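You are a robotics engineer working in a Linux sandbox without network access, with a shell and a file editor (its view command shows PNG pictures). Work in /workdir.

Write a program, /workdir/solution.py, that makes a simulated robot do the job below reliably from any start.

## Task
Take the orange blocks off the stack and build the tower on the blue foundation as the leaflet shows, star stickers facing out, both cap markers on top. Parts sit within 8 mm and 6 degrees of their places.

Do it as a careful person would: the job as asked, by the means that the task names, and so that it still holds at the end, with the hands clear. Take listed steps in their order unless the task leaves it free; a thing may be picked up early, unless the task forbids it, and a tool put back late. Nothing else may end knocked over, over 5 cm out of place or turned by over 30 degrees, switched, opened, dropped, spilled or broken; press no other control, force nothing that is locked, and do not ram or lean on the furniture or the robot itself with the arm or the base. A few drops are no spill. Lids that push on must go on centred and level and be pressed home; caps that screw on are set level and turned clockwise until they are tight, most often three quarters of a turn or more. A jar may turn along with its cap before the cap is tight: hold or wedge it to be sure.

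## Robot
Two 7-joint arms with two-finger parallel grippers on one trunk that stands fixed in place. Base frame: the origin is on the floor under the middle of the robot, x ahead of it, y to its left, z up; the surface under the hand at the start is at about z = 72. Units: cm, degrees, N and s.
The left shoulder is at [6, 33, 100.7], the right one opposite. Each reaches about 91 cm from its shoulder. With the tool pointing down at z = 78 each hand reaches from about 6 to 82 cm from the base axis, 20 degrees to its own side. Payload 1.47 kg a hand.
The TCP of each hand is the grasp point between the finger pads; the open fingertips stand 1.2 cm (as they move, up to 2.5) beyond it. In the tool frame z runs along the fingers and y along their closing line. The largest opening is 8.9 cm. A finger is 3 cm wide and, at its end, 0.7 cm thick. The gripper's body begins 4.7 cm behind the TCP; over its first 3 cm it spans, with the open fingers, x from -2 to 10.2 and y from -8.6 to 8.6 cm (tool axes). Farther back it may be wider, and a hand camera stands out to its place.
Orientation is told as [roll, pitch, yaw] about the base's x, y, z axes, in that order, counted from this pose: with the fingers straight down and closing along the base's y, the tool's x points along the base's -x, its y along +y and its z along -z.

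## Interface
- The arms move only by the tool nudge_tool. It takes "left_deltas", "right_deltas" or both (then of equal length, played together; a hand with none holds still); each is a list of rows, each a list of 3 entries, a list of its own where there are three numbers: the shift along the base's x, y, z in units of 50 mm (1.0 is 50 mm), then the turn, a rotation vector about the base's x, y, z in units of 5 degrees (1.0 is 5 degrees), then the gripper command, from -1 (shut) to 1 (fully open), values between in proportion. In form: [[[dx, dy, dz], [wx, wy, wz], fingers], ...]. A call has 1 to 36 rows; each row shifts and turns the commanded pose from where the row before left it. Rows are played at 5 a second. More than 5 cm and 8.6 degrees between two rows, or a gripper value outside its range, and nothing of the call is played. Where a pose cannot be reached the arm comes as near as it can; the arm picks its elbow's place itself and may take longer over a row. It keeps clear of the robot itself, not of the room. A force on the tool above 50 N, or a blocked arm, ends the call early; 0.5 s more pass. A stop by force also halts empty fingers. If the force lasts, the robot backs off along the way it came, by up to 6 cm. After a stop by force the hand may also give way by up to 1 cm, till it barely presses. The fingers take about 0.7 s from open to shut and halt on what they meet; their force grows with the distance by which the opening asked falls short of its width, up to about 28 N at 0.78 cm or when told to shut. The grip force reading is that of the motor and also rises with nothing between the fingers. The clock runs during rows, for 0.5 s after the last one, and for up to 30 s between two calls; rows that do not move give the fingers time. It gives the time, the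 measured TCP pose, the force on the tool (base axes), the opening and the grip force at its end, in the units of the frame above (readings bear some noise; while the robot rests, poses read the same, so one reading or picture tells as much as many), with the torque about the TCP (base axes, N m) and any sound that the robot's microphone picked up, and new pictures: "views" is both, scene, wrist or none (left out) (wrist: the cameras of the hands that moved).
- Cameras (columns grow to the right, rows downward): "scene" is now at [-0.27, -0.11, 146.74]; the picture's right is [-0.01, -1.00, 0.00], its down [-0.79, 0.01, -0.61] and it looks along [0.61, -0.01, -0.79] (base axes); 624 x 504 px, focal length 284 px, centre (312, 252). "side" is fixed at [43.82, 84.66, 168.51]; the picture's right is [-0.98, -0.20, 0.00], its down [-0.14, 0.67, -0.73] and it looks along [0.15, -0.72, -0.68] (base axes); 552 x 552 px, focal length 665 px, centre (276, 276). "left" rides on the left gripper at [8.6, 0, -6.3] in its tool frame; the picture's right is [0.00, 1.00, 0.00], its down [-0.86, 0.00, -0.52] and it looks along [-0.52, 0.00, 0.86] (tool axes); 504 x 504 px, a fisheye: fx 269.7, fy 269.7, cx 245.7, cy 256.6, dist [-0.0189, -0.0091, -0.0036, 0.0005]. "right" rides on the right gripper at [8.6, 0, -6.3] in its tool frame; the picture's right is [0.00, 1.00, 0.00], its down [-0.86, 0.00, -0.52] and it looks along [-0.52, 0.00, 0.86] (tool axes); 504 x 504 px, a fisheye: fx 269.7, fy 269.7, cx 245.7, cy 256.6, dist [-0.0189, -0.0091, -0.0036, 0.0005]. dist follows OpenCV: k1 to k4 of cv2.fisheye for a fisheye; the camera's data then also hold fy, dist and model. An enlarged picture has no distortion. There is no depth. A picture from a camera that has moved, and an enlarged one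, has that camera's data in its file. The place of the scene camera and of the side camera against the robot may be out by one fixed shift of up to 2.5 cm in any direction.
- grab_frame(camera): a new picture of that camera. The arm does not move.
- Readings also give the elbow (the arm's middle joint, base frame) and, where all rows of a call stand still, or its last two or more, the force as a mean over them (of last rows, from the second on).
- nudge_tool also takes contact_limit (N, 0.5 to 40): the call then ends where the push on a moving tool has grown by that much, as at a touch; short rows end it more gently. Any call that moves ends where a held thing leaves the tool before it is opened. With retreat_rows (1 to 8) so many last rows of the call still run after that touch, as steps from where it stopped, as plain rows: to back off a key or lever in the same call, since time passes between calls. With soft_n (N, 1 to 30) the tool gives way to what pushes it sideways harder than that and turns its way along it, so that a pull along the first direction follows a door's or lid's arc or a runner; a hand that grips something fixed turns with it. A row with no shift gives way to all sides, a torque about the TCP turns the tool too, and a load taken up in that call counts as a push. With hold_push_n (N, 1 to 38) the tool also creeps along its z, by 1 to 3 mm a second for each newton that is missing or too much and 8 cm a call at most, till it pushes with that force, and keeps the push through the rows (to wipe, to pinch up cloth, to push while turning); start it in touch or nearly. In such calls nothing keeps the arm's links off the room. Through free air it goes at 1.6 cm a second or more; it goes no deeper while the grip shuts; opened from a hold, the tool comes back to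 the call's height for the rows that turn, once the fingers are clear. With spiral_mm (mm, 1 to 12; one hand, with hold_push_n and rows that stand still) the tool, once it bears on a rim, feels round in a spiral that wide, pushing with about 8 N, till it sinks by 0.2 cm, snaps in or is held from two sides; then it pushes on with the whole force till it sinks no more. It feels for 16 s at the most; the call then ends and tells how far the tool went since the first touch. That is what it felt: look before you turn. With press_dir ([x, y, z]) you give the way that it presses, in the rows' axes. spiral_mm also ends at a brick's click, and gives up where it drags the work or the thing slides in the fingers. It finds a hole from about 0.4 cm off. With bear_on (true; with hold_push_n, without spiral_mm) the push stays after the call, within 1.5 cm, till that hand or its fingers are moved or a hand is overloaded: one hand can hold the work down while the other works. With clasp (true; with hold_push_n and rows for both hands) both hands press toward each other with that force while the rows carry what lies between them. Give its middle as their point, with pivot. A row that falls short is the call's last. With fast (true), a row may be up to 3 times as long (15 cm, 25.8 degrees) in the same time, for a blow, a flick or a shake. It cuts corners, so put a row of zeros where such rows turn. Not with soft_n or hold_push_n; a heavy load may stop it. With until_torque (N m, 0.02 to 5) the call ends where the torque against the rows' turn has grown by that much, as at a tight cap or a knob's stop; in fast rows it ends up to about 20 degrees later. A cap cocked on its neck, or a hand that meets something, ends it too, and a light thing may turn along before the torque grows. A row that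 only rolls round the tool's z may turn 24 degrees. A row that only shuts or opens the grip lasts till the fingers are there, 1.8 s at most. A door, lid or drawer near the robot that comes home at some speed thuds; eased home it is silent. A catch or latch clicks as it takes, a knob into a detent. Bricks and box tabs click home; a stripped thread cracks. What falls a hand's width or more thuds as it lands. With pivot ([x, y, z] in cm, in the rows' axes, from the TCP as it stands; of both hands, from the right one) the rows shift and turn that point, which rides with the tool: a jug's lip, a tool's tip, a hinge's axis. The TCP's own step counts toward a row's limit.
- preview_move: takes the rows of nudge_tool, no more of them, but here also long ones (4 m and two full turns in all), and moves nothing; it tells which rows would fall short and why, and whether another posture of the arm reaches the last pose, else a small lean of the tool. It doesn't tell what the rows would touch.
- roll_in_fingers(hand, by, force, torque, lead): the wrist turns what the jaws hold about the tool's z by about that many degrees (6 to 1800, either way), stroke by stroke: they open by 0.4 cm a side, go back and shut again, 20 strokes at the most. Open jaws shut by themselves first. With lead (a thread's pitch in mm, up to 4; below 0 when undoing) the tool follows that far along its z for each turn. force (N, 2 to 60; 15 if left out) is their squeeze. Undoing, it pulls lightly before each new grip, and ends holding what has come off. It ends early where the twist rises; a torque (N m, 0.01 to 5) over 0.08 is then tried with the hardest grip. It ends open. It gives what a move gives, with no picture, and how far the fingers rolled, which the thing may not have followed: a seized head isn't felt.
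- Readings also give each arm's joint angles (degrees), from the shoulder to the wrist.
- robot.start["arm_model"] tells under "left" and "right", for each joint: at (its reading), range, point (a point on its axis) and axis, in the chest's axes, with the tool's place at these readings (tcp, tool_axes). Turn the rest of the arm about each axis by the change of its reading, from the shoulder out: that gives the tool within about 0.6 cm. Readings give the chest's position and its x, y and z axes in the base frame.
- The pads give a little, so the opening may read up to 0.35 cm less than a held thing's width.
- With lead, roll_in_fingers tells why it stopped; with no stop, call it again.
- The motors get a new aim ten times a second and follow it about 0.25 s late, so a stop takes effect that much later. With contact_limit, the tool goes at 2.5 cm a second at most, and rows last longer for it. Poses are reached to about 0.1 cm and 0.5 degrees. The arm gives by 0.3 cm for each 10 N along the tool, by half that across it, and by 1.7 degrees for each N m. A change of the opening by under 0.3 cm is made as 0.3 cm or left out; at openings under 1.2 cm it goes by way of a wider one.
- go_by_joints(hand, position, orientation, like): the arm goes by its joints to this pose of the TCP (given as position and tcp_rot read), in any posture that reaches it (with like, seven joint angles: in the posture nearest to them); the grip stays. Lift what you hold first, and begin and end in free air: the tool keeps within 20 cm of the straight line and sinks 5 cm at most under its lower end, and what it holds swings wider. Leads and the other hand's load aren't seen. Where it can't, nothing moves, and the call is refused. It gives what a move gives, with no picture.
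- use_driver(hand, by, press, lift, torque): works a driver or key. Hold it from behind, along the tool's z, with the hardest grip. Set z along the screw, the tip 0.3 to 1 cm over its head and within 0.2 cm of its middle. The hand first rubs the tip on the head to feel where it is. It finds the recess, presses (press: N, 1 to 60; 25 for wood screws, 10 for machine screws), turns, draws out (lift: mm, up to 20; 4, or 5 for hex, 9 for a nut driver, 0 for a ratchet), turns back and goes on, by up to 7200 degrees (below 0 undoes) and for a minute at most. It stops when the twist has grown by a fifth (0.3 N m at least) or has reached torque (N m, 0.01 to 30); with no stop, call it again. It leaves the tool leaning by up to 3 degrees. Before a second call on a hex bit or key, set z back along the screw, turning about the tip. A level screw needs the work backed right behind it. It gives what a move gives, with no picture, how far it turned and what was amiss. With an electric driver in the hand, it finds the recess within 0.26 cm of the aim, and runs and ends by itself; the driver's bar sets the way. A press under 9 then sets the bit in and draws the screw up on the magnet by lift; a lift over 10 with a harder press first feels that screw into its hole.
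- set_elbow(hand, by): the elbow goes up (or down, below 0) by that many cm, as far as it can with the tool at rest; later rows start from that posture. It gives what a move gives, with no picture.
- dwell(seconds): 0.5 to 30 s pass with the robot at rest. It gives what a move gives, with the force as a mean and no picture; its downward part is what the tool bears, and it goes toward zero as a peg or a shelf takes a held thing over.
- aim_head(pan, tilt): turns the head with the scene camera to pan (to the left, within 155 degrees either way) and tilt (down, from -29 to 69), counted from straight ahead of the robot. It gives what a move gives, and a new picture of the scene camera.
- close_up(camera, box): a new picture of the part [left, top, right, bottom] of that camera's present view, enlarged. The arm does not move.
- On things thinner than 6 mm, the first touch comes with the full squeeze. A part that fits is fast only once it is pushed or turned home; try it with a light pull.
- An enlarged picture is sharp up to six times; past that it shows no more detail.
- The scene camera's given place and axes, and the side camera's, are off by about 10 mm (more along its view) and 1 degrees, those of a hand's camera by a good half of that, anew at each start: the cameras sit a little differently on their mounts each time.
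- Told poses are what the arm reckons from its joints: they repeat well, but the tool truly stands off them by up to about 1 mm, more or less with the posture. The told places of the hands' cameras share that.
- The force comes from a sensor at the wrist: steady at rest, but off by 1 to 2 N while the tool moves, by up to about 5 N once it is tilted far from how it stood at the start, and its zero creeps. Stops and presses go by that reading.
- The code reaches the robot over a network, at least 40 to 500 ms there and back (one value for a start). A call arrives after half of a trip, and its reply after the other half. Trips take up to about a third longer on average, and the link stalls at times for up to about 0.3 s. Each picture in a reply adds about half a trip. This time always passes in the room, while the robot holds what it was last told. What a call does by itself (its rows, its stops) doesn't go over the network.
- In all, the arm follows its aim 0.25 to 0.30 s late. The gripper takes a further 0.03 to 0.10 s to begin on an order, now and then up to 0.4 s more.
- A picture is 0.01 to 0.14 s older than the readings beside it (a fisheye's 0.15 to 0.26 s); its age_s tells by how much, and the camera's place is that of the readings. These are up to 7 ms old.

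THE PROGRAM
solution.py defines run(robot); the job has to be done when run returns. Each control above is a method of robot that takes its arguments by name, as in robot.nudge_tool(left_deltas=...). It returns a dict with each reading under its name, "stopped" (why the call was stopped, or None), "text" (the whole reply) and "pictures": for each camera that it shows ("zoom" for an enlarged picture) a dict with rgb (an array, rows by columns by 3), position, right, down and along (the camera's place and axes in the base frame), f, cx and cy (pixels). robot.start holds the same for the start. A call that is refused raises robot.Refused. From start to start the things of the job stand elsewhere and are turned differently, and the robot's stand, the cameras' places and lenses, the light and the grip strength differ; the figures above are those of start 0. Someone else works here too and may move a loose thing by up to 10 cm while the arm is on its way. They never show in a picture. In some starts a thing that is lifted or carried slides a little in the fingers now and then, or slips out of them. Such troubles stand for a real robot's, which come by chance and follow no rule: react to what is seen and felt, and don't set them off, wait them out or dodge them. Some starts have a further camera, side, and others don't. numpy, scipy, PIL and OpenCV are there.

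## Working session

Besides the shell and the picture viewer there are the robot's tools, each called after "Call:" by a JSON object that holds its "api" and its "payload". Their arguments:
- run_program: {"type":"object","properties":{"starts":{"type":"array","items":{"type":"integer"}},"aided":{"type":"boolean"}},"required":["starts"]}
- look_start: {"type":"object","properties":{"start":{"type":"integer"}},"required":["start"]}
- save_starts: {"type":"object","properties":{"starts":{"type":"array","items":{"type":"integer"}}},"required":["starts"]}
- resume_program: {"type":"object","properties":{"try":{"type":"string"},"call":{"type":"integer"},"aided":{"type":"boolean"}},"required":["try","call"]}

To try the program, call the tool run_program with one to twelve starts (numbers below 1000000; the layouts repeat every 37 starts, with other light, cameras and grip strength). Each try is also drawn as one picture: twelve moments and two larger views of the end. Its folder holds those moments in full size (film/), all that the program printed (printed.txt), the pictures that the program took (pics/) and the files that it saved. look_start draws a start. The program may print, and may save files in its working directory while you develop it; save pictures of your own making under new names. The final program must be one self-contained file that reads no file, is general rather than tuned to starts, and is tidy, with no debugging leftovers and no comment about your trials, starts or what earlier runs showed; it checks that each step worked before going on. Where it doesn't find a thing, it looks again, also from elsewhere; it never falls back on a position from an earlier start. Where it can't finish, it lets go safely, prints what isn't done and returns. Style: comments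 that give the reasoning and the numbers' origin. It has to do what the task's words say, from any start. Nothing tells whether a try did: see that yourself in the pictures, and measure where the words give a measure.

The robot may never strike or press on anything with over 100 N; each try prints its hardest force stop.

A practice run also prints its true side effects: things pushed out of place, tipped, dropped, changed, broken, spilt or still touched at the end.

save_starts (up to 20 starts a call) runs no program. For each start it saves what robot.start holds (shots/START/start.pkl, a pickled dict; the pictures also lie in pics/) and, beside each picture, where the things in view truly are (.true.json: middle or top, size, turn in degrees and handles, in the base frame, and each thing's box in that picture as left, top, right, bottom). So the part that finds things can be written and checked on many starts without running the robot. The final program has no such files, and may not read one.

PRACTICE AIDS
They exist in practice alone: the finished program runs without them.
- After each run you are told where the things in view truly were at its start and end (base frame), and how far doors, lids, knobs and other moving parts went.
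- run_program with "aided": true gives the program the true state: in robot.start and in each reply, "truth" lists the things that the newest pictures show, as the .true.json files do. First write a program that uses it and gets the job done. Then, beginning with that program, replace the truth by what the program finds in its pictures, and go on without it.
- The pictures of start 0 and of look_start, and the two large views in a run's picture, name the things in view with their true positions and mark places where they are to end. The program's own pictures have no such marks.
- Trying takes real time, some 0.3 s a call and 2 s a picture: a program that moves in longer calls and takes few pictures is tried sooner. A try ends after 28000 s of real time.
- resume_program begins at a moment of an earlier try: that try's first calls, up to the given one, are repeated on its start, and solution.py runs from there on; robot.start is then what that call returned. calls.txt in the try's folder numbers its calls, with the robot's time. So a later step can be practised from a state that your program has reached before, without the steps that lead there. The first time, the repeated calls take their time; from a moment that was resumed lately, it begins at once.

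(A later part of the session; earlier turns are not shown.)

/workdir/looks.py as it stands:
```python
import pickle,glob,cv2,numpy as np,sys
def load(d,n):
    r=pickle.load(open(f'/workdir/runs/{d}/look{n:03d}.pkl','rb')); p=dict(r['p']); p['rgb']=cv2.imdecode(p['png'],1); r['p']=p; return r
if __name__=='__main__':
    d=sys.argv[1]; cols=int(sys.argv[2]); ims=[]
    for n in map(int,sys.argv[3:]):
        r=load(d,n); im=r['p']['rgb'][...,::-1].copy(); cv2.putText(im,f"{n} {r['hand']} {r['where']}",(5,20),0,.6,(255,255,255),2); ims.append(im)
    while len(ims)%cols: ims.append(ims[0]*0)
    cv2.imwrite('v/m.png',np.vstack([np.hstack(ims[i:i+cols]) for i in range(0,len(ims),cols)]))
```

```bash
cd /workdir && cat src/40_plan.py src/50_job.py
```

```text
# ---------------------------------------------------------------- the leaflet, and how to get a part to its place

class Slot:
    """A place in the tower, in the foundation's frame."""

    def __init__(self, name, kind, x, y, layer, yaw=0, starred=False):
        self.name, self.kind, self.starred = name, kind, starred
        self.T = upright(x * PITCH, y * PITCH, PLATE + layer * LAYER, yaw)
        self.part = None


def tower_steps():
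    """The leaflet's steps 2 to 6, with x to the right and y to the back. Half a turn leaves the tower the same."""
    return [[Slot(f'step 2, block {n + 1}', 'block', x, 0, 0, 90) for n, x in enumerate((-1.5, -0.5, 0.5, 1.5))],
            [Slot(f'step 3, block {n + 1}', 'block', x, 0.5, 1) for n, x in enumerate((-1, 1))],
            [Slot(f'step 4, block {n + 1}', 'block', x, -0.5, 1) for n, x in enumerate((-1, 1))],
            [Slot('step 5, back starred block', 'block', 0, 0.5, 2, 180, True),
             Slot('step 5, front starred block', 'block', 0, -0.5, 2, 0, True)],
            [Slot('step 6, back cap', 'cap', -0.5, 0.5, 3), Slot('step 6, front cap', 'cap', 0.5, -0.5, 3)]]


class Grips:
    """All ways to hold a kind of part: tool poses in the part's frame, and what each costs.

    The jaws close along a block's length, so that its weight does not turn it between the pads. The hand may
    then lean about that line to reach further. A stud tapers, so a leaning pad bears on its lowest corner
    alone: that corner goes to the stud's middle, right over the block's centre line.
    """

    def __init__(self, kind):
        poses, leans = [], []
        if kind == 'block':
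            self.width, self.opening = STUD_WIDTH, 7.4
            for stud, side, lean in itertools.product((-1, 1), (0, 180), (-20, -10, 0, 12, 20, 30, 40, 50, 60)):
                R = turn([lean, 0, 0]) @ turn([0, 0, -90]) @ DOWN
                corner = R @ (-1.5 * np.sign(lean), 0, fingertip(STUD_WIDTH))
                foot = upright(stud * PITCH / 2, 0, LAYER + 0.35, side)       # 0.35 cm under the fingertips
                poses.append(foot @ pose(R, -corner))
                leans.append(lean)
        else:
            self.width, self.opening = CAP_WALL, 3.4
            for wall, side, lean in itertools.product((0, 90, 180, 270), (0, 180), (-20, -10, 0, 10, 20, 30, 40)):
                R = turn([lean, 0, 0]) @ turn([0, 0, -90]) @ DOWN
                rim = upright(0, 0, 0, wall) @ upright((BODY['cap'][0] - CAP_WALL) / 2, 0, BODY['cap'][2] - 0.3, side)
                poses.append(rim @ pose(R, (0, -0.01 * lean, 0)))             # centred in the 7 cm mouth
                leans.append(lean)
        self.T, leans = np.array(poses), np.array(leans)
        self.cost = np.where(leans < 0, 2 - leans / 5, (leans > 0) * 1.5 + leans / 12 + (leans > 50) * 6)


GRIPS = {kind: Grips(kind) for kind in ('block', 'cap')}
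UNSEAT = STUD_HEIGHT + 1.2       # a lift that takes a part off its studs
HOVER = STUD_HEIGHT + 1.7        # where a carried part waits over its place, with room for a slide in the fingers
MARGINS = (1.6, 1.1, 0.6)        # room round a carried part: as planned, and what may be given up on the way
RELAY_COST = 10.0                # a set-down on the way weighs about as much as a very steep lean


class Spot:
    """Where a part is to be set down: on a plate's studs (pose in the plate's frame) or on the table."""

    def __init__(self, plate, T, tip=0.0, slot=None):
        self.plate, self.local, self.slot = plate, T, slot
        # Beyond the arm's reach a block is brought in tipped up by this angle, its near bottom edge first.
        self.tip = tip

    def seated(self):
        return self.local if self.plate is None else self.plate.T @ self.local

    def released(self):
        edge = upright(-np.sign(self.tip) * BODY['block'][0] / 2, 0, 0)
        return self.seated() @ edge @ pose(turn([0, -self.tip, 0])) @ inverse(edge)

    def receive(self, part):
        """Notes that the part now sits here. Returns the slot that this fills, if any."""
        part.T, part.plate, part.handled = self.seated(), self.plate, True
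        if self.slot:
            self.slot.part = part
        return self.slot


class Carry:
    """One hand takes one part, in one grip, to one spot."""

    def __init__(self, hand, part, grip, spot):
        self.hand, self.part, self.grip, self.spot = hand, part, grip, spot
        self.posture = None          # the joint angles to begin with, at the perch over the part


class Planner:
    def __init__(self, world, reach):
        self.world, self.reach = world, reach

    def sidestep(self, part, T):
        """A small shift away from the parts that stand right beside this pose, to go up or down clear of them."""
        away = np.zeros(2)
        size = np.array(BODY[part.kind][:2]) / 2
        for other in self.world.parts:
            if other is not part and other.kind in GRIPS and abs(other.T[2, 3] - T[2, 3]) < LAYER / 2:
                relative = inverse(T) @ other.T
                gap = abs(relative[:2, 3]) - size - abs(relative[:2, :2]) @ BODY[other.kind][:2] / 2
                if gap.max() < 1.5 and gap.min() < -2:
                    away[gap.argmax()] -= np.sign(relative[gap.argmax(), 3])
        return T[:3, :2] @ np.sign(away) * 1.6

    def grip_costs(self, hand, part, T, lift, obstacles):
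        """For each grip, the cost of holding the part at pose T and just over it; infinite where it can't be done."""
        grips, reach = GRIPS[part.kind], self.reach[hand]
        tools = T @ grips.T
        over = shifted(tools, self.sidestep(part, T) + (0, 0, lift))
        spare = np.min([reach.spare(tools), reach.spare(raised(tools, lift)), reach.spare(over)], 0)
        good = spare >= 0
        if good.any():
            good[good] = (reach.clear(tools[good], body_points(grips.opening), obstacles, 0.8) &
                          reach.clear(tools[good], finger_points(grips.opening), obstacles, 0.1))
        return np.where(good, np.maximum(3 - spare, 0), np.inf)

    def errand(self, part, held, spot):
        """For a part held at this pose in the tool frame: the hover beside the spot, the load's hull, the obstacles."""
        hover = shifted(spot.released() @ inverse(held), self.sidestep(part, spot.seated()) + (0, 0, HOVER))
        return hover, np.vstack([hand_points(GRIPS[part.kind].width), apply(held, part.skin())]), self.world.obstacles(part)

    def options(self, part, T, spots):
        """Carries of the part from pose T to any of the spots, as (cost, carry), the cheapest first."""
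        grips, obstacles, found = GRIPS[part.kind], self.world.obstacles(part), []
        # A block that comes in tipped leans over its near end, so nothing may stand there.
        ends = grid([-BODY['block'][0] / 2, BODY['block'][0] / 2], [0], [LAYER])
        spots = [spot for spot in spots if not spot.tip or obstacles.lift_needed(apply(spot.released(), ends), 0.05) < 0]
        for hand in HANDS:
            taking = grips.cost + self.grip_costs(hand, part, T, UNSEAT, obstacles)
            for spot in spots if np.isfinite(taking).any() else ():
                goal = spot.released()
                cost = taking + self.grip_costs(hand, part, goal, HOVER, obstacles) + 1.5 * abs(spot.tip) + 10 * bool(spot.tip)
                rolls = [self.reach[hand].wrist(P @ grips.T)[1] % 360 for P in (T, goal)]
                cost = cost + abs(rolls[1] - rolls[0]) / 60 + np.linalg.norm(goal[:2, 3] - T[:2, 3]) / 25
                found += [(cost[k], Carry(hand, part, grips.T[k], spot)) for k in np.flatnonzero(np.isfinite(cost))]
        return sorted(found, key=lambda option: option[0])

    def works(self, carry, T):
        """Whether the arm gets through the whole carry, from its perch before to its perch after, in some posture."""
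        reach, grasp, held = self.reach[carry.hand], T @ carry.grip, inverse(carry.grip)
        hover, hull, obstacles = self.errand(carry.part, held, carry.spot)
        release = carry.spot.released() @ carry.grip
        lifted = shifted(grasp, self.sidestep(carry.part, T) + (0, 0, UNSEAT))
        empty = hand_points(GRIPS[carry.part.kind].opening)
        perches = [reach.perch(P, self.world.obstacles()) for P in (grasp, raised(release, 9))]
        ways = [next(reach.routes(perch, raised(P, UNSEAT), empty, obstacles, 1.0, 3.0), None)
                for perch, P in zip(perches, (grasp, release))]
        if ways[0] is None or ways[1] is None:
            return False
        for path in itertools.islice(reach.routes(lifted, hover, hull, obstacles, MARGINS[0], 1.5), 0, 12, 4):
            chain = np.vstack([along(ways[0]), [grasp], along(path), [release], along(ways[1][::-1])])
            carry.posture, room = reach.joints.posture(chain, obstacles)
            if room > 0.3:
                return True
        return False

    def best(self, part, T, spots):
        """The cheapest carry that also has a free path, with its cost."""
        return next(((cost, carry) for cost, carry in self.options(part, T, spots)[:8] if self.works(carry, T)),
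                    (np.inf, None))

    def resting_spots(self, part, slots):
        """Free studs where a part can wait to be taken in another grip or by the other hand."""
        spots = []
        for plate in (self.world.stack, self.world.foundation):
            tops = {}                # the highest free stud over each stud of the plate
            for other in self.world.parts:
                if other is plate or (other.plate is plate and other is not part and other.kind == 'block'):
                    for x, y, z in apply(inverse(plate.T) @ other.T, other.studs()):
                        key = (round(2 * x / PITCH), round(2 * y / PITCH))
                        tops[key] = max(tops.get(key, 0), PLATE + LAYER * round((z - PLATE) / LAYER))
            pairs = itertools.combinations(tops, 2) if part.kind == 'block' else zip(tops, tops)
            for a, b in pairs:
                if tops[a] == tops[b] and abs(a[0] - b[0]) + abs(a[1] - b[1]) <= 2:
                    T = upright((a[0] + b[0]) * PITCH / 4, (a[1] + b[1]) * PITCH / 4, tops[a], 90 * (a[0] == b[0]))
                    # Never on a place that the leaflet keeps for a part to come, and never squeezed between two.
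                    kept = plate is self.world.foundation and any(np.allclose(T[:3, 3], s.T[:3, 3], atol=1) for s in slots)
                    if not kept and np.linalg.norm((plate.T @ T)[:3, 3] - part.T[:3, 3]) > 1:
                        spots += [Spot(plate, T @ upright(0, 0, 0, yaw)) for yaw in (0, 180)]
        return spots

    def table_spots(self, part):
        """Free places on the table. It is convex, so it surely lies under the hull of what stands on it."""
        others = [other for other in self.world.parts if other is not part and other.plate is None]
        feet = np.vstack([apply(other.T, other.skin())[:, :2] for other in others + [part] if other.kind != 'leaflet'])
        hull = cv2.convexHull(feet.astype(np.float32))
        obstacles, spots = self.world.obstacles(part), []
        for x, y in grid(*(np.arange(low, high, 7.0) for low, high in zip(feet.min(0), feet.max(0)))):
            T = upright(x, y, self.world.table)
            rim = apply(T, part.skin()[part.skin()[:, 2] == 0])
            if all(cv2.pointPolygonTest(hull, (float(u), float(v)), True) > -1 for u, v, _ in rim):
                if obstacles.lift_needed(rim + (0, 0, 3.1), np.full(len(rim), 3.0)) < 0:
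                    spots.append(Spot(None, T))
        return spots

    def goals(self, slot):
        turns = (0,) if slot.starred else (0, 180) if slot.kind == 'block' else (0, 90, 180, 270)
        return [Spot(self.world.foundation, slot.T @ upright(0, 0, 0, yaw), slot=slot) for yaw in turns]

    def plan(self, parts, slot, later):
        """The first carry on the cheapest way of getting any of the parts into the slot, with that way's cost."""
        for tips in ((0,), (4, 8, 12, 16, 20))[:2 if slot.kind == 'block' else 1]:
            spots = [Spot(goal.plate, goal.local, sign * tip, slot)
                     for goal in self.goals(slot) for tip in tips for sign in (1, -1)[:1 + bool(tip)]]
            cost, carry = min((self.best(part, part.T, spots) for part in parts), key=lambda option: option[0])
            relays = []
            for part in parts if cost > RELAY_COST + 5 + 1.5 * tips[0] else ():
                for rest in self.resting_spots(part, later):
                    second = self.options(part, rest.seated(), spots)
                    first = self.options(part, part.T, [rest]) if second else []
                    if first:
                        relays.append((first[0][0] + second[0][0] + RELAY_COST, part, rest))
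            for estimate, part, rest in sorted(relays, key=lambda relay: relay[0])[:10]:
                if estimate < cost:
                    first, second = self.best(part, part.T, [rest]), self.best(part, rest.seated(), spots)
                    if first[0] + second[0] + RELAY_COST < cost:
                        cost, carry = first[0] + second[0] + RELAY_COST, first[1]
            if carry:
                break
        return cost, carry

    def candidates(self, slot, slots):
        """The parts that may go into a slot next: strays and waiting ones first, then the stack from the top."""
        used = [other.part for other in slots]
        parts = [part for part in self.world.parts if part.kind == slot.kind and part.starred == slot.starred
                 and part not in used and not self.world.covered(part)]
        rank = {part: 99 if part.plate is not self.world.stack or part.handled else round(part.T[2, 3] / LAYER)
                for part in parts}
        return [part for part in parts if rank[part] == max(rank.values())]

    def next_carry(self, slot, slots):
        parts = self.candidates(slot, slots)
        return self.plan(parts, slot, [other for other in slots if not other.part]) if parts else (np.inf, None)

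    @contextlib.contextmanager
    def in_thought(self, slots):
        """Whatever is done to the world and the slots in here is undone again."""
        parts = list(self.world.parts)
        saved = [(thing, dict(vars(thing))) for thing in parts + slots]
        try:
            yield
        finally:
            self.world.parts = parts
            for thing, state in saved:
                vars(thing).update(state)

    def rehearse(self, order, slots):
        """What it would cost to fill these slots in this order."""
        total = 0.0
        with self.in_thought(slots):
            for slot in order:
                for _ in range(3):
                    cost, carry = self.next_carry(slot, slots)
                    if carry is None or carry.spot.receive(carry.part):
                        break
                    total += RELAY_COST + 5
                total += min(cost, 100)
        return total

    def rescue(self, slots):
        """A carry that brings a cap out from where the finished tower would hide it, if there is such a cap."""
        caps = [part for part in self.world.parts if part.kind == 'cap' and part not in [slot.part for slot in slots]]
        goals = [goal for slot in slots if slot.kind == 'cap' and not slot.part for goal in self.goals(slot)]
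        for cap in caps:
            spots = None
            with self.in_thought(slots):
                self.world.parts += [Part('block', self.world.foundation.T @ slot.T) for slot in slots
                                     if slot.kind == 'block' and not slot.part]
                if self.best(cap, cap.T, goals)[1] is None:
                    spots = sorted((self.best(cap, spot.seated(), goals)[0], k, spot)
                                   for k, spot in enumerate(self.table_spots(cap)))
            for cost, _, spot in spots or ():
                turned = [Spot(None, spot.local @ upright(0, 0, 0, yaw)) for yaw in (0, 90, 180, 270)]
                carry = self.best(cap, cap.T, turned)[1] if np.isfinite(cost) else None
                if carry:
                    return carry
        return None


# ---------------------------------------------------------------- the job

def tool_pose(arm, x, y, z, camera_side, lean):
    """The left hand with its camera to that side (a bearing) and its fingers leaning that way; the right mirrors it."""
    side = np.sign(arm.reach.shoulder[1])
    return pose(turn([0, 0, side * camera_side + 180]) @ turn([0, lean, 0]) @ DOWN, (x, side * y, z))


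PARKED = (34, 44, 126, -60, 45)          # out of the other arm's way, with the middle of the table in view
# High views of the whole table. The hand turns widely between them, which shows how its camera sits.
ROUND = (PARKED, (42, 44, 124, 120, 0), (44, 44, 124, 0, 35), (44, 16, 124, -40, 40), (46, 8, 124, -90, 0))
SLIDE_PER_GAP = 4.0                      # the stud's taper: the jaws close by 1 mm as it slides out by 4 mm


class Job:
    def __init__(self, robot):
        self.arms = {hand: Arm(robot, hand) for hand in HANDS}
        self.world = World()
        self.eyes = Eyes(robot, self.world, self.arms)
        self.planner = Planner(self.world, {hand: arm.reach for hand, arm in self.arms.items()})
        self.steps = tower_steps()
        self.slots = [slot for step in self.steps for slot in step]

    # ---- getting about

    def other(self, arm):
        return self.arms[HANDS[arm.hand == HANDS[0]]]

    def go(self, arm, goal):
        """Takes an empty hand to a pose along a free path."""
        if max(difference(arm.aim, goal)) > 1:
            path = arm.reach.route(arm.angles, arm.aim, goal, hand_points(arm.opening), self.world.obstacles(), 1.0, 3.0)
            if path is None:
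                raise Trouble(f'the {arm.hand} hand has no free path')
            arm.follow(path, BRISK)

    def travel(self, arm, goal, posture=None):
        """Takes an empty hand up, over by its joints, and down to a pose, so that it arrives in a chosen posture."""
        obstacles, joints = self.world.obstacles(), arm.reach.joints
        self.go(arm, arm.reach.perch(arm.aim, obstacles))
        if posture is None:
            posture = joints.postures(arm.reach.perch(goal, obstacles), [0])[0]
        home = joints.postures(tool_pose(arm, 42, 36, 128, 0, 0), [0])[0]
        # A wide swing can be refused, as the tool would stray too far from the straight line; smaller ones are not.
        for stops in ([posture], [(arm.angles + posture) / 2, posture], [home, posture]):
            if all(joints.clear_between(arm.angles, stop, obstacles) and arm.swing(stop) for stop in stops):
                return self.go(arm, goal)
        raise Trouble(f'the {arm.hand} arm cannot change its posture')

    def park(self, arm):
        goal = tool_pose(arm, *PARKED)
        if max(difference(arm.aim, goal)) > 3:
            self.travel(arm, goal)

    def look_round(self):
        views = []
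        for arm in self.arms.values():
            self.park(self.other(arm))
            if arm.opening < OPEN:
                self.go(arm, arm.reach.perch(arm.aim, self.world.obstacles()))
                arm.jaws(OPEN)
            for place in ROUND:
                self.travel(arm, tool_pose(arm, *place))
                views.append(self.eyes.look(arm))
        return views

    def viewpoint(self, arm, grasp):
        """Where the hand stands off a grasp to look at it: over it, and as far back along the fingers as it reaches."""
        for back in (4.5, 3.0, 1.5):
            T = shifted(raised(grasp, UNSEAT), -back * grasp[:3, 2])
            if arm.reach.spare(T) > 0:
                return T
        return raised(grasp, UNSEAT)

    # ---- one carry

    def take(self, arm, carry):
        """Grips the part and lifts it off its studs."""
        part, grips = carry.part, GRIPS[carry.part.kind]
        self.park(self.other(arm))
        arm.opening = grips.opening
        self.travel(arm, self.viewpoint(arm, part.T @ carry.grip), carry.posture)
        if arm.gap < grips.opening - 0.3 or arm.gap > grips.opening + 0.3:
            arm.jaws(grips.opening)
        expected = part.T
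        if not self.eyes.confirm(part, [self.eyes.look(arm)]) or difference(expected, part.T)[0] > 1.5:
            raise Trouble(f'a {part.kind} is not where it was')
        grasp = part.T @ carry.grip
        touched = arm.feel([raised(grasp, UNSEAT), grasp], 7)
        if not touched:
            arm.jaws(0)
        if touched or abs(arm.gap - grips.width) > 0.45:
            arm.jaws(grips.opening)
            arm.glide([raised(arm.aim, UNSEAT)])
            raise Trouble(f'the grip on a {part.kind} failed')
        arm.load, arm.held, first_gap = part, inverse(arm.T) @ part.T, arm.gap
        self.eyes.debug('gripped', arm)
        arm.glide([raised(arm.aim, UNSEAT)])
        slide = SLIDE_PER_GAP * max(first_gap - arm.gap, 0)
        arm.held = inverse(arm.T) @ raised(arm.T @ arm.held, -slide)
        self.eyes.debug('lifted', arm)
        arm.glide([raised(arm.aim, slide), shifted(arm.aim, self.planner.sidestep(part, part.T) + (0, 0, slide))])

    def bring(self, arm, spot):
        """Carries the load to its hover beside the spot."""
        hover, hull, obstacles = self.planner.errand(arm.load, arm.held, spot)
        for margin in MARGINS:
            path = arm.reach.route(arm.angles, arm.aim, hover, hull, obstacles, margin, 1.5)
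            if path is not None:
                return arm.follow(path, STEADY)
        raise Trouble(f'the {arm.load.kind} has no free path')

    def put(self, arm, spot):
        """Sets the load down on a spot and lets go."""
        part = arm.load
        for _ in range(3):
            expected = spot.seated()
            self.bring(arm, spot)
            views = [self.eyes.look(arm), self.eyes.look(self.other(arm))]
            self.eyes.in_hand(arm, views)
            if spot.plate and not self.eyes.confirm(spot.plate, views):
                raise Trouble(f'the {spot.plate.kind} is not where it was')
            if difference(expected, spot.seated())[0] < 1.2:
                break
        goal = spot.released() @ inverse(arm.held)
        # A socket takes a stud from 6 mm off; should it ride on the stud all the same, places that far round are tried.
        for offset in ((0, 0), (0.5, 0), (-0.5, 0), (0, 0.5), (0, -0.5)):
            aim = shifted(goal, spot.seated()[:3, :2] @ offset)
            stopped = arm.feel([raised(aim, HOVER), raised(aim, -0.8)], 5)
            print('   seat', np.round(arm.T[:3, 3] - goal[:3, 3], 2), arm.force, arm.gap, (stopped or '')[:40])
            if not arm.holding():
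                raise Trouble(f'the {part.kind} slipped out')
            if arm.T[2, 3] - goal[2, 3] < STUD_HEIGHT / 2:
                break
            arm.glide([raised(arm.aim, max(goal[2, 3] + HOVER - arm.aim[2, 3], 0.3))])
        else:
            raise Trouble(f'the {part.kind} does not go onto its studs')
        arm.load = None
        arm.jaws(OPEN if spot.tip else GRIPS[part.kind].opening)
        spot.receive(part)
        arm.glide([raised(arm.aim, UNSEAT), self.viewpoint(arm, arm.aim)], 1.2)
        self.eyes.confirm(part, [self.eyes.look(arm)])
        error = inverse(spot.seated()) @ part.T
        print('   placed', np.round(error[:3, 3], 2), round(yaw_of(error), 1), self.eyes.tilt)

    def carry_out(self, carry):
        arm, part = self.arms[carry.hand], carry.part
        lean = np.degrees(np.arcsin(carry.grip[2, 0]))
        print(f'{self.eyes.now():.0f}s', carry.spot.slot and carry.spot.slot.name, carry.hand, f'lean {lean:.0f} tip {carry.spot.tip}', carry.part.T[:3, 3].round(1), carry.spot.seated()[:3, 3].round(1))
        try:
            self.take(arm, carry)
            self.put(arm, carry.spot)
        except Trouble as trouble:
            print('   TROUBLE', trouble, arm.gap, arm.T[:3, 3])
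            if arm.holding():
                raise GiveUp('trouble while holding')
            if arm.load:
                arm.load = None
                arm.jaws(OPEN)
                arm.glide([raised(arm.aim, 3)])
            self.eyes.search(self.look_round(), carry.part)

    def build(self):
        self.eyes.discover(self.look_round())
        for step in self.steps:
            for slot in min((step, step[::-1]), key=lambda order: self.planner.rehearse(order, self.slots)):
                for attempt in range(6):
                    carry = (slot.kind == 'block' and self.planner.rescue(self.slots)) or self.planner.next_carry(slot, self.slots)[1]
                    if carry is None:
                        raise GiveUp('no plan')
                    self.carry_out(carry)
                    if slot.part:
                        break
        self.eyes.search(self.look_round(), None)
        for arm in self.arms.values():
            self.park(arm)


def run(robot):
    job = Job(robot)
    try:
        job.build()
    except (GiveUp, Trouble) as why:
        print('gave up:', why)
    job.eyes.finish(job)
```

```bash
cd /workdir && cat dev/aided.py dev/log.py vt.py t6.py mock0.py
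```

```text
import pickle, time
class Eyes:
    def __init__(s,robot,world,arms): s.arms=arms; s.robot,s.world,s.n,s.known,s.t,s.tilt=robot,world,0,[],0,0; s.t0=time.time()
    def now(s): return s.robot.dwell(seconds=0.5)['t']
    def look(s,arm):
        r=s.robot.grab_frame(camera=arm.hand); p=dict(r['pictures'][arm.hand]); s.n+=1
        import inspect; where=inspect.stack()[1].function
        p['png']=cv2.imencode('.png',p.pop('rgb'))[1]
        rec=dict(p=p,T=arm.T,gap=arm.gap,hand=arm.hand,truth=r['truth'],where=where,parts=[(q.kind,q.T.copy(),q.starred) for q in s.world.parts],focus=getattr(s,'focus',None),arms={h:dict(T=a.T,gap=a.gap,angles=a.angles,held=a.held,load=s.world.parts.index(a.load) if a.load else None) for h,a in s.arms.items()})
        pickle.dump(rec,open(f'look{s.n:03d}.pkl','wb')); return rec
    def things(s,pictures):
        out={}
        for p in pictures:
            for t in p['truth']: out[(t['name'],tuple(t['centre']))]=t
        return list(out.values())
    def kind(s,t): return {'practice block':'block','starred practice block':'block','cap marker':'cap','foundation plate':'foundation','stack plate':'stack','leaflet':'leaflet'}[t['name']]
    def pose_of(s,t,like=None):
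        k=s.kind(t); yaw=t['yaw']+(90 if k in('block','stack','leaflet') else 0)
        if like is not None: yaw=yaw_of(like)+wrap(yaw-yaw_of(like),90 if k=='cap' else 180)
        return upright(t['centre'][0],t['centre'][1],t['centre'][2]-t['size'][2]/2,yaw)
    def discover(s,pictures):
        w=s.world; T=s.things(pictures)
        for t in T:
            k=s.kind(t); q=Part(k,s.pose_of(t,np.eye(4)),t['name'].startswith('star')); w.parts.append(q)
            if k in('foundation','stack'): setattr(w,k,q)
            if k in('foundation','stack','cap'): q.T[2,3]=72
        low=[q for q in w.parts if q.kind=='block' and q.T[2,3]<80]
        print('found',[q.kind for q in w.parts])
        if w.stack is None:
            w.stack=Part('stack',upright(*np.mean([q.T[:2,3] for q in low],0),72,yaw_of(low[0].T))); w.parts.append(w.stack)
        for q in w.parts:
            if q.kind=='block': q.plate=w.stack
    def nearest(s,kind,T,pictures):
        c=[t for t in s.things(pictures) if s.kind(t)==kind]
        return min(c,key=lambda t:np.linalg.norm(s.pose_of(t)[:3,3]-T[:3,3])) if c else None
    def confirm(s,part,pictures):
        s.focus=s.world.parts.index(part)
        t=s.nearest(part.kind,part.T,pictures)
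        if t is None: print('   not in truth',part.kind); return True
        T=s.pose_of(t,part.T); s.tilt=t['tilt']; d=difference(T,part.T)
        if d[0]>0.5 or d[1]>2: print('   MOVED',part.kind,np.round(T[:3,3]-part.T[:3,3],1),round(d[1]),t['tilt'])
        if d[0]>5: return False
        if part.kind in('foundation','stack'): T[2,3]=72
        s.world.move(part,T); return True
    def in_hand(s,arm,pictures):
        part,held=arm.load,arm.held
        P=arm.T@held; t=s.nearest(part.kind,P,pictures); h=t['size'][2]/2
        d=np.array(t['centre'])-apply(P,[(0,0,h)])[0]; dy=wrap(yaw_of(s.pose_of(t,P))-yaw_of(P))
        print('   in hand',np.round(P[:3,:3].T@d,2),'yaw',round(dy,1),'tilt',t['tilt'],'model tilt',round(tilt_of(P),1),'gap',arm.gap)
        if t['tilt']<tilt_of(P)+3: arm.held=inverse(arm.T)@shifted(P,d)
    def debug(s,what,arm):
        if what!='hover': print('  ',what,arm.gap,arm.force)
    def search(s,pictures,part):
        T=s.things(pictures); w=s.world
        for k in('foundation','stack'):
            q=getattr(w,k); t=s.nearest(k,q.T,pictures)
            if t:
                P=s.pose_of(t,q.T); P[2,3]=72
                if difference(P,q.T)[0]>0.5: print('   plate moved',k,P[:3,3]-q.T[:3,3],difference(P,q.T))
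                w.move(q,P)
        lost=[]
        for q in w.parts:
            if q.kind in('block','cap'):
                t=s.nearest(q.kind,q.T,pictures)
                if np.linalg.norm(s.pose_of(t)[:3,3]-q.T[:3,3])<1 and t in T and t['tilt']<3: T.remove(t); q.T=s.pose_of(t,q.T)
                else: lost.append(q)
        for q in lost:
            c=[t for t in T if s.kind(t)==q.kind]; print('   lost',q.kind,q.T[:3,3],c)
            if len(c)!=1 or c[0]['tilt']>3: raise GiveUp('lost')
            q.T=s.pose_of(c[0],q.T)
            if q.T[2,3]<73: q.plate=None
    def finish(s,job):
        print('done',s.now(),'real',round(time.time()-s.t0))

import json as _json
class Logged:
    def __init__(s,robot):
        s.r=robot; s.start=robot.start; s.Refused=robot.Refused; s.f=open('log.jsonl','w'); s.n=0
    def __getattr__(s,name):
        def call(**k):
            r=getattr(s.r,name)(**k); s.n+=1
            rec={a:b for a,b in r.items() if a not in('pictures','text','truth')}
            rec['extra']=[x for x in r['text'].split('\n') if not x.startswith(('left_','right_','t:','chest','head'))]
            rec['truth']=[(t['name'],t['centre'],t['yaw'],t['tilt']) for t in r.get('truth') or []]
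            s.f.write(_json.dumps(dict(n=s.n,call=name,args=k,reply=rec),default=lambda o:np.asarray(o).tolist())+'\n'); s.f.flush()
            return r
        return call
_run=run
def run(robot):
    import sys
    out=sys.stdout; 
    with open('out.txt','w',buffering=1) as f, contextlib.redirect_stdout(f):
        try: _run(Logged(robot))
        except Exception:
            import traceback; print(traceback.format_exc())
    print('\n'.join(l[:200] for l in open('out.txt').read().split('\n') if any(w in l for w in('TROUBLE','MOVED','gave','done','Error','lost','not ')))[-900:])
"""offline vision test helpers"""
import os,glob,pickle,sys,time,types
for f in sorted(glob.glob('/workdir/src/*.py')):
    if f.split('/')[-1]<'50': exec(compile(open(f).read(),f,'exec'))
from looks import load
KIND={'practice block':'block','starred practice block':'block','cap marker':'cap','foundation plate':'foundation','stack plate':'stack','leaflet':'leaflet'}
def true_pose(t,like=None):
    k=KIND[t['name']]; yaw=t['yaw']+(90 if k in('block','stack','leaflet') else 0)
    if like is not None: yaw=yaw_of(like)+wrap(yaw-yaw_of(like),90 if k=='cap' else 180)
    return upright(t['centre'][0],t['centre'][1],t['centre'][2]-t['size'][2]/2,yaw)
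START=pickle.load(open('/workdir/shots/0/start.pkl','rb'))
REACH={h:Reach(START,h) for h in HANDS}
def fake_arms(r):
    A={}
    for h in HANDS:
        d=r.get('arms',{}).get(h) or (dict(T=r['T'],gap=r['gap'],angles=None,held=None,load=None) if h==r['hand'] else dict(T=upright(0,0,300),gap=8.9,angles=None,held=None,load=None))
        if d['angles'] is None: d['angles']=np.array([0,-60,0,170,0,0,0.])
        A[h]=types.SimpleNamespace(hand=h,reach=REACH[h],**d)
    return A[r['hand']],A[HANDS[r['hand']=='left']]
def view_of(r,cams):
    h=r['hand']
    if h not in cams: cams[h]=Camera(r['p'])
    v=View(r['p'],cams[h],*fake_arms(r)); v.rec=r; v.hand=h; return v
PAL=np.array([(128,128,128),(255,160,0),(0,80,255),(160,0,255),(255,0,0),(0,0,0),(255,255,150),(0,90,0)],np.uint8)
def save(ims,cols,name='v/m.png'):
    ims=list(ims)
    while len(ims)%cols: ims.append(ims[0]*0)
    cv2.imwrite('/workdir/'+name,np.vstack([np.hstack(ims[i:i+cols]) for i in range(0,len(ims),cols)])[...,::-1])
def true_world(recs):
    w=World(); seen={}
    for r in recs:
        for t in r['truth']: seen[(t['name'],tuple(t['centre']))]=t
    for t in seen.values():
        k=KIND[t['name']]; q=Part(k,true_pose(t,np.eye(4)),t['name'].startswith('star')); w.parts.append(q)
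        if k in('foundation','stack'): setattr(w,k,q)
        if k in('foundation','stack'): q.T[2,3]=72
        q.true=q.T.copy()
    return w
def draw(v,found,S=1,gamma=.7):
    im=cv2.resize(np.uint8(255*(v.rgb/255)**gamma),None,fx=S,fy=S,interpolation=cv2.INTER_CUBIC)
    for view,part,m in found:
        if view is v:
            miss=misses(v,part,m)[0]/m['pixel_size']
            for k,e in zip(m,miss):
                c=(255,0,255) if k['trust']==0 else (255,0,0) if abs(e)>1.5 else (0,255,255) if k['alike'] else (0,255,0)
                cv2.circle(im,tuple(np.int32(((k['pixel']+.5)*S-.5)*16)),12*S//1,c,-1,cv2.LINE_AA,4)
    return im
def err(A,B):
    E=inverse(B)@A; return np.r_[E[:3,3],turn_vector(E[:3,:3])]
np.set_printoptions(precision=2,suppress=True,linewidth=170)
def rec_world(r):
    """the world as the aided run knew it at this look, corrected by the look's truth; the held part at its true place"""
    w=World()
    for k,T,s in r['parts']:
        q=Part(k,T.copy(),s); w.parts.append(q)
        if k in('foundation','stack'): setattr(w,k,q)
    for h,a in r.get('arms',{}).items():
        if a['load'] is not None: w.parts[a['load']].T=a['T']@a['held']; w.held=w.parts[a['load']]
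    for q in w.parts:
        c=[t for t in r['truth'] if KIND[t['name']]==q.kind and t['tilt']<2 and np.linalg.norm(true_pose(t)[:3,3]-q.T[:3,3])<2.5]
        if c: q.T=true_pose(c[0],q.T)
        if q.kind in('foundation','stack'): q.T[2,3]=72
        q.true=q.T.copy(); q.known=bool(c)
    return w
def cams_for(d):
    M=pickle.load(open('/workdir/v/'+os.environ.get('MOUNTS','mounts')+'.pkl','rb'))[d]; cams={}
    for n in (1,6):
        r=load(d,n); cams[r['hand']]=Camera(r['p']); cams[r['hand']].mount=M[r['hand']]
    return cams
from vt import *
LF=pickle.load(open('v/leaflets.pkl','rb'))
def full_stack():
    plate=Part('stack',np.eye(4))
    return [plate]+[Part('block',upright(x*PITCH,y*PITCH,PLATE+layer*LAYER),y<0,plate) for layer in (0,1) for x in (-1,1) for y in (-1,0,1)[layer:]]
def locate(views,w,parts,count,spacing):
    rnd=np.random.default_rng(0); ev=Evidence(views,w.parts); P=surface(parts,spacing)
    seeds=np.tile(np.eye(4),(count,1,1)); seeds[:,:3,3]=rnd.uniform((20,-90,72),(105,90,72),(count,3)); seeds[:,:3,:3]=turn(rnd.uniform((0,0,0),(0,0,360),(count,3)))
    T=evolve(lambda poses:ev.weigh(P,poses)[0],seeds,np.zeros(3),(3,3,0,0,0,12),rnd)
    g,f=ev.weigh(P,T[None]); 
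    for p in parts[::-1]: p.T=T@p.T
    w.parts+=parts
    return len(P),int(g[0]),round(g[0]/f[0],2)
for d in sys.argv[1:]:
    recs=[load(d,n) for n in range(1,11)]; cams={}; views=[view_of(r,cams) for r in recs]; tw=true_world(recs); w=World()
    for parts,count,sp in ((full_stack(),1500,5.2),([Part('foundation',np.eye(4))],1500,4),([Part('cap',np.eye(4))],4000,3),([Part('cap',np.eye(4))],4000,3),([Part('leaflet',np.eye(4))],30000,0)):
        t=time.time(); o=locate(views,w,parts,count,sp); p=parts[-1]
        c=[q.T for q in tw.parts if q.kind==p.kind] if p.kind!='leaflet' else [true_pose(LF.get(int(d.split('start')[1])%37,LF[0]))]
        T=min(c,key=lambda T:difference(T,p.T)[0]); e=err(p.T,T); e[5]=wrap(e[5],dict(cap=90,foundation=180).get(p.kind,360))
        print(d,parts[0].kind,o,e[[0,1,5]],'%.1fs'%(time.time()-t))
import pickle,sys,io,contextlib as cl
exec(open('/workdir/solution.py').read())
src=open('/workdir/offplan.py').read(); exec(src[src.index('from truth'):src.index('def tag')])
class Refused(Exception): pass
class Robot:
    Refused=Refused
    def __init__(s,i):
        s.start=pickle.load(open(f'/workdir/shots/{i}/start.pkl','rb')); s.r=dict(s.start); s.t=0; s.i=i; s.width=5.3; s.J={h:Joints(s.start,h) for h in HANDS}
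        s.q={h:np.array(s.start[h+'_joint angles'],float) for h in HANDS}; s.aim={h:s.J[h].forward(s.q[h])[0] for h in HANDS}
    def out(s,h):
        T=s.J[h].forward(s.q[h])[0]; s.r[h+'_position']=T[:3,3]; s.r[h+'_tcp_rot']=Rotation.from_matrix(T[:3,:3]@DOWN).as_euler('xyz',degrees=True); s.r[h+'_joint angles']=s.q[h]; s.r['stopped']=None; return s.r
    def go_by_joints(s,hand,position,orientation,like):
        s.t+=abs(s.q[hand]-like).max()/50+1; s.q[hand]=np.array(like); s.aim[hand]=s.J[hand].forward(s.q[hand])[0]; return s.out(hand)
    def nudge_tool(s,contact_limit=None,**k):
        for key,rows in k.items():
            h=key.split('_')[0]; assert 1<=len(rows)<=36; J=s.J[h]
            for d,w,g in rows:
                assert np.linalg.norm(d)<=1 and np.linalg.norm(w)*5<=8.6,(d,w)
                for _ in range(2):
                    A=s.aim[h]; s.aim[h]=pose(turn(2.5*np.array(w))@A[:3,:3],A[:3,3]+2.5*np.array(d))
                    for _ in range(2): s.q[h]=np.clip(J.toward(s.q[h][None],s.aim[h])[0],*J.range.T)
            s.t+=len(rows)*.2+.6; s.r[h+'_finger_gap']=max(4.45*(g+1),s.width if g==-1 else 0)
        return s.out(h)
class Eyes:
    tilt=0
    def __init__(s,robot,w,arms): s.robot,s.w=robot,w
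    def now(s): return s.robot.t
    def look(s,arm): return None
    def discover(s,p): vars(s.w).update(vars(world(s.robot.i)))
    def confirm(s,part,p): s.robot.width=0.8 if part.kind=='cap' else 5.3; return True
    def in_hand(s,arm,p): pass
    def debug(s,*a): pass
    def search(s,*a): pass
    def finish(s,j): print('done',round(s.robot.t))
for i in [int(a) for a in sys.argv[1:]] or range(37):
    o=io.StringIO()
    with cl.redirect_stdout(o): _run(Robot(i))
    print(i,[l for l in o.getvalue().split('\n') if 'TROUBLE' in l or 'gave' in l or 'done' in l],flush=True)
```

```bash
cd /workdir && cat t3.py t8.py looks.py showlog.py; sed -n 1,40p truth.py; sed -n 1,30p offplan.py; ls runs | head -80; du -sh runs; df -h /workdir | tail -1
```

```text
from vt import *
import collections
stats=collections.defaultdict(list); M={}; EE=[]
for d in sorted(glob.glob('runs/015_*')):
    d=d[5:]; recs=[load(d,n) for n in range(1,11)]; cams={}; views=[view_of(r,cams) for r in recs]; w=true_world(recs)
    fit=[p for p in w.parts if p.kind!='leaflet']; B=[p for p in fit if p.kind=='block']
    mounts={h:Freedom([v for v in views if v.hand==h],[.7]*3+[.5]*3) for h in HANDS}
    F=list(mounts.values())+[Freedom([p],[1,1,0,0,0,2] if p.kind!='block' else [.15,.15,0,0,0,.5]) for p in fit]+[Freedom(B,[1,1,0,0,0,2],B[0].T),Freedom(fit,[0,0,float(sys.argv[1]),0,0,0],np.eye(4))]
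    V=[Freedom([v],[.05]*3+[.05]*3) for v in views]
    found=adjust(list(itertools.product(views,fit)),w.parts,F+V,(2,1.2,.7,.5))
    E=lambda k:np.array([err(p.T,p.true) for p in fit if p.kind==k])
    print(d,*[f.amount*f.spread for f in mounts.values()],'z %.2f'%(F[-1].amount*F[-1].spread)[2],'fnd',E('foundation')[0,[0,1,5]],'blk',abs(E('block')).max(0)[[0,1,5]],'cap',abs(E('cap')).max(0)[[0,1,5]],'%.1f %.1f'%(views[0].grain,views[7].grain))
    M[d]={h:mounts[h].motion() for h in HANDS}; EE.append([np.mean(E(k)[:,:2]**2)**.5 for k in('foundation','block','cap')])
    for v,p,m in found:
        e=misses(v,p,m)[0]
        for k,x in zip(m,e):
            if k['trust']>0: stats[p.kind+'*'*p.starred,int(k['tag']),bool(k['alike']),bool(k['trust']>.5)].append((x,k['pixel_size']))
MM=pickle.load(open('v/mounts.pkl','rb')); MM.update(M); pickle.dump(MM,open('v/mounts.pkl','wb')); print(np.mean(EE,0)*10,'mm')
for k in sorted(stats):
    e=np.array(stats[k])[:,0]
    if len(e)>200: print(k,len(e),'med %.3f mad %.3f'%(np.median(e),1.48*np.median(abs(e-np.median(e)))))
from vt import *
import collections
rnd=np.random.default_rng(1); S=collections.defaultdict(list)
FLAT=np.array([1,1,0,0,0,2.]); PLAY=(.15,.15,.05,.2,.2,.5)
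def confirm(w,part,views,shift):
    base=part.plate or part; G=[p for p in w.parts if p is base or p.plate is base]; a=rnd.uniform(0,7)
    for p in G: p.T=shifted(p.true,(shift*np.cos(a),shift*np.sin(a),0))
    T0=[v.T for v in views]
    found=adjust(list(itertools.product(views,G)),w.parts,[Freedom(G,FLAT,base.T)]+[Freedom([p],PLAY) for p in G if p is not base]+[Freedom([v],[.06]*6) for v in views],(1.5,.9,.55,.4))
    o=np.r_[(part.T-part.true)[:3,3],err(part.T,part.true)[5],agreement(found,G),agreement(found,[part])]
    for v,T in zip(views,T0): v.T=T
    for p in G: p.T=p.true
    return o
for d in sys.argv[1:]:
    d='015_start'+d; cams=cams_for(d); n=11; N=len(glob.glob(f'runs/{d}/look*.pkl'))
    while n<=N:
        r=load(d,n); n0=n; n+=1
        if r['where']=='look_round': continue
        views=[view_of(r,cams)]; hover=r['arms'][r['hand']]['load'] is not None
        if hover: views.append(view_of(load(d,n),cams)); n+=1
        nxt=load(d,n) if n<=N else None
        if nxt is None: break
        r['truth']=r['truth']+views[-1].rec['truth']; w=rec_world(r); part=w.parts[nxt['focus']]
        for p in w.parts:
            if p.kind in GRIPS and p.T[2,3]>74 and p is not getattr(w,'held',None): p.plate=min((w.stack,w.foundation),key=lambda q:difference(q.T,p.T)[0])
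        what=('hover' if hover else r['where'])+' '+part.kind
        for shift in (0.0,):
            o=confirm(w,part,views,shift); S[what,shift].append(o)
            if shift<1 and part.known and (np.hypot(*o[:2])>.4 or o[4]<.45): print(d,n0,what,shift,o)
for k in sorted(S):
    A=np.array(S[k]); print(k,len(A),'err mean',A[:,:4].mean(0),'sd',A[:,:4].std(0),'group',np.percentile(A[:,4],(0,10,90,100)),'part',np.percentile(A[:,6],(0,10,90,100)),'n',np.percentile(A[:,7],(0,10)))
import pickle,glob,cv2,numpy as np,sys
def load(d,n):
    r=pickle.load(open(f'/workdir/runs/{d}/look{n:03d}.pkl','rb')); p=dict(r['p']); p['rgb']=cv2.imdecode(p['png'],1); r['p']=p; return r
if __name__=='__main__':
    d=sys.argv[1]; cols=int(sys.argv[2]); ims=[]
    for n in map(int,sys.argv[3:]):
        r=load(d,n); im=r['p']['rgb'][...,::-1].copy(); cv2.putText(im,f"{n} {r['hand']} {r['where']}",(5,20),0,.6,(255,255,255),2); ims.append(im)
    while len(ims)%cols: ims.append(ims[0]*0)
    cv2.imwrite('v/m.png',np.vstack([np.hstack(ims[i:i+cols]) for i in range(0,len(ims),cols)]))
import json,sys,numpy as np
d=sys.argv[1]; L=[json.loads(l) for l in open(f'runs/{d}/log.jsonl')]
a=int(sys.argv[2]); b=int(sys.argv[3]) if len(sys.argv)>3 else None
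for r in (L[a:b] if a<0 else L[a-1:b]):
    q=r['reply']; hs=[k.split('_')[0] for k in r['args'] if k.endswith('deltas')] or ([r['args']['hand']] if 'hand' in r['args'] else [])
    if not hs: continue
    h=hs[0]; rows=r['args'].get(h+'_deltas',[])
    print(r['n'],q['t'],h[0],len(rows),'p',q[h+'_position'],q[h+'_tcp_rot'],'q',np.round(q[h+'_joint angles']).astype(int).tolist(),'e',np.round(q[h+'_elbow']).astype(int).tolist(),'F',q[h+'_contact_force'],q[h+'_finger_gap'],[x[:170] for x in q['extra'] if 'joints allow' not in x])
import json,glob,numpy as np,pickle
def Rz2(a): a=np.radians(a); return np.array([[np.cos(a),-np.sin(a)],[np.sin(a),np.cos(a)]])
def layout(i):
    T={}
    for f in glob.glob(f'/workdir/shots/{i}/pics/*.true.json'):
        for t in json.load(open(f))['things']: T[(t['name'],tuple(t['centre']))]=t
    T=list(T.values())
    F=[t for t in T if t['name'].startswith('found')][0]
    st=sorted([t for t in T if t['name'].startswith('star')],key=lambda t:t['centre'][0])
    d=np.array(st[1]['centre'][:2])-st[0]['centre'][:2]; a=np.degrees(np.arctan2(d[1],d[0]))
    c=np.mean([t['centre'][:2] for t in T if 'block' in t['name'] and t['centre'][2]<85],0)
    caps=[(t['centre'][0],t['centre'][1],t['yaw']) for t in T if t['name'].startswith('cap')]
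    return dict(found=(F['centre'][0],F['centre'][1],F['yaw']),stack=(c[0],c[1],a),caps=caps)
import sys,time,pickle
exec(''.join(open(f'/workdir/src/{f}').read() for f in ('10_head.py','20_motion.py','22_joints.py','25_arm.py','40_plan.py')))
from truth import layout
def world(i):
    L=layout(i); w=World()
    fx,fy,fa=L['found']; fa=wrap(fa+90,180)-90
    w.foundation=Part('foundation',upright(fx,fy,72,fa)); w.stack=Part('stack',upright(*L['stack'][:2],72,L['stack'][2]))
    w.parts=[w.foundation,w.stack]
    for x in (-1,1):
        for y in (-1,0,1):
            for l in (0,1)[:1+(y>=0)]:
                w.parts.append(Part('block',w.stack.T@upright(x*PITCH,y*PITCH,3+l*LAYER),y<0,w.stack))
    for c in L['caps']: w.parts.append(Part('cap',upright(c[0],c[1],72,c[2])))
    if i==34: w.parts.append(Part('leaflet',upright(80.6,-54,72)))
    else: w.parts.append(Part('leaflet',upright(95,-75,72)))
    return w
def tag(c):
    lean=np.degrees(np.arcsin(c.grip[2,0])); return f" {c.hand[0].upper()}{lean:.0f}"+(f't{abs(c.spot.tip)}' if c.spot.tip else '')+('' if c.spot.slot else '>')
if __name__=='__main__':
  for i in [int(a) for a in sys.argv[1:]] or range(37):
    st=pickle.load(open(f'/workdir/shots/{i}/start.pkl','rb')); w=world(i); t0=time.time()
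    P=Planner(w,{h:Reach(st,h) for h in HANDS}); steps=tower_steps(); out=''; slots=sum(steps,[])
    for k,step in enumerate(steps):
        order=min((step,step[::-1]),key=lambda o:P.rehearse(o,slots))
        for slot in order:
            c=P.rescue(slots) if slot.kind=='block' else None
            if c: out+=' cap'+tag(c)+str(c.spot.local[:2,3].round()); c.spot.receive(c.part)
            for n in range(4):
                cost,c=P.next_carry(slot,slots)
                if c is None: out+=' FAIL'; c=Carry('x',P.candidates(slot,slots)[0],None,P.goals(slot)[0])
003_start24
004_start24
005_start24
006_start24
007_start18
008_start29
009_start29
010_start29
010_start5
011_start29
011_start5
011_start7
012_start29
012_start5
012_start7
013_start0
013_start1
013_start13
013_start14
013_start15
013_start18
013_start25
013_start29
013_start34
013_start4
013_start5
013_start8
014_start5
015_start37
015_start38
015_start41
015_start42
015_start49
015_start50
015_start51
015_start52
015_start55
015_start62
015_start68
015_start71
1.2G	runs
/dev/vda        252G  2.9G   79G   4% /
```

```bash
cd /workdir && cat runs/015_start68/out.txt | tail -30; ls runs/015_start68 | head -30; python3 looks.py 015_start68 5 44 45 46 47 48 49 50 51 52 53
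```

```text
   gripped 5.27 [-0.2  0.5  0.1]
   lifted 5.27 [ 0.   0.5 -2.2]
   in hand [-0.04  0.07  0.06] yaw -0.9 tilt 0 model tilt 0.3 gap 5.27
   seat [-0.04  0.01 -0.03] [0.4 0.5 0. ] 5.27 stopped in row 13 (right hand): the forc
   placed [-0.07  0.01 -0.05] -1.0 0
252s step 3, block 1 left lean 0 tip 0 [64.8 40.7 75. ] [54.4 -1.4 85.2]
   gripped 5.27 [-0.1 -0.2 -0.2]
   lifted 5.27 [-0.2 -0.3 -1.7]
   in hand [-0.07 -0.01  0.05] yaw 0.0 tilt 0 model tilt 0.2 gap 5.27
   seat [-0.   -0.03 -0.01] [ 0.1 -0.1 -1.3] 5.27 stopped in row 16 (left hand): the force
   placed [ 0.01 -0.01 -0.05] -0.0 0
296s step 4, block 2 right lean 50 tip 0 [42.4 46.3 75. ] [ 74.6 -12.4  85.2]
   gripped 5.27 [-0.2  0.2 -0.2]
   lifted 5.27 [ 0.   0.6 -2.4]
   in hand [-0.12 -0.02  0.03] yaw -0.1 tilt 0 model tilt 0.0 gap 5.27
   seat [ 0.05 -0.01 -0.04] [0.3 0.4 0.1] 5.27 stopped in row 16 (right hand): the forc
   placed [ 0.09  0.01 -0.05] -0.0 0
340s step 4, block 1 left lean 0 tip 0 [62.6 50.8 75. ] [ 54.  -11.7  85.2]
   gripped 5.27 [-0.7 -0.3  1.6]
   lifted 5.27 [ 0.   0.1 -1.9]
   in hand [-0.2   0.02 -0.62] yaw -0.0 tilt 1 model tilt 0.1 gap 5.11
   seat [ 0.08 -0.03 -0.04] [ 0.3  0.  -0.6] 5.11 stopped in row 18 (left hand): the force
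   placed [ 0.17 -0.01 -0.05] -0.0 0
385s step 5, front starred block right lean 0 tip 0 [46.9 26.2 75. ] [ 64.3 -12.   95.4]
   gripped 5.33 [-1.1 -0.5  0.6]
   lifted 5.33 [-0.5 -0.2 -2.1]
   TROUBLE the right arm was stopped: stopped in row 7 (right hand): the held thing left the tool; the commanded pose is now the measured one 0.0 [ 42.49  20.44 100.86]
   lost block [46.9  26.2  74.95] [{'name': 'starred practice block', 'centre': [44.0, 9.4, 78.5], 'size': [10.1, 20.3, 12.7], 'yaw': 97.0, 'tilt': 176, 'foot_top_z': [71.8, 85.2]}]
gave up: lost
done 463.3 real 740
calls.txt
film
film.png
log.jsonl
look001.pkl
look002.pkl
look003.pkl
look004.pkl
look005.pkl
look006.pkl
look007.pkl
look008.pkl
look009.pkl
look010.pkl
look011.pkl
look012.pkl
look013.pkl
look014.pkl
look015.pkl
look016.pkl
look017.pkl
look018.pkl
look019.pkl
look020.pkl
look021.pkl
look022.pkl
look023.pkl
look024.pkl
look025.pkl
look026.pkl
```

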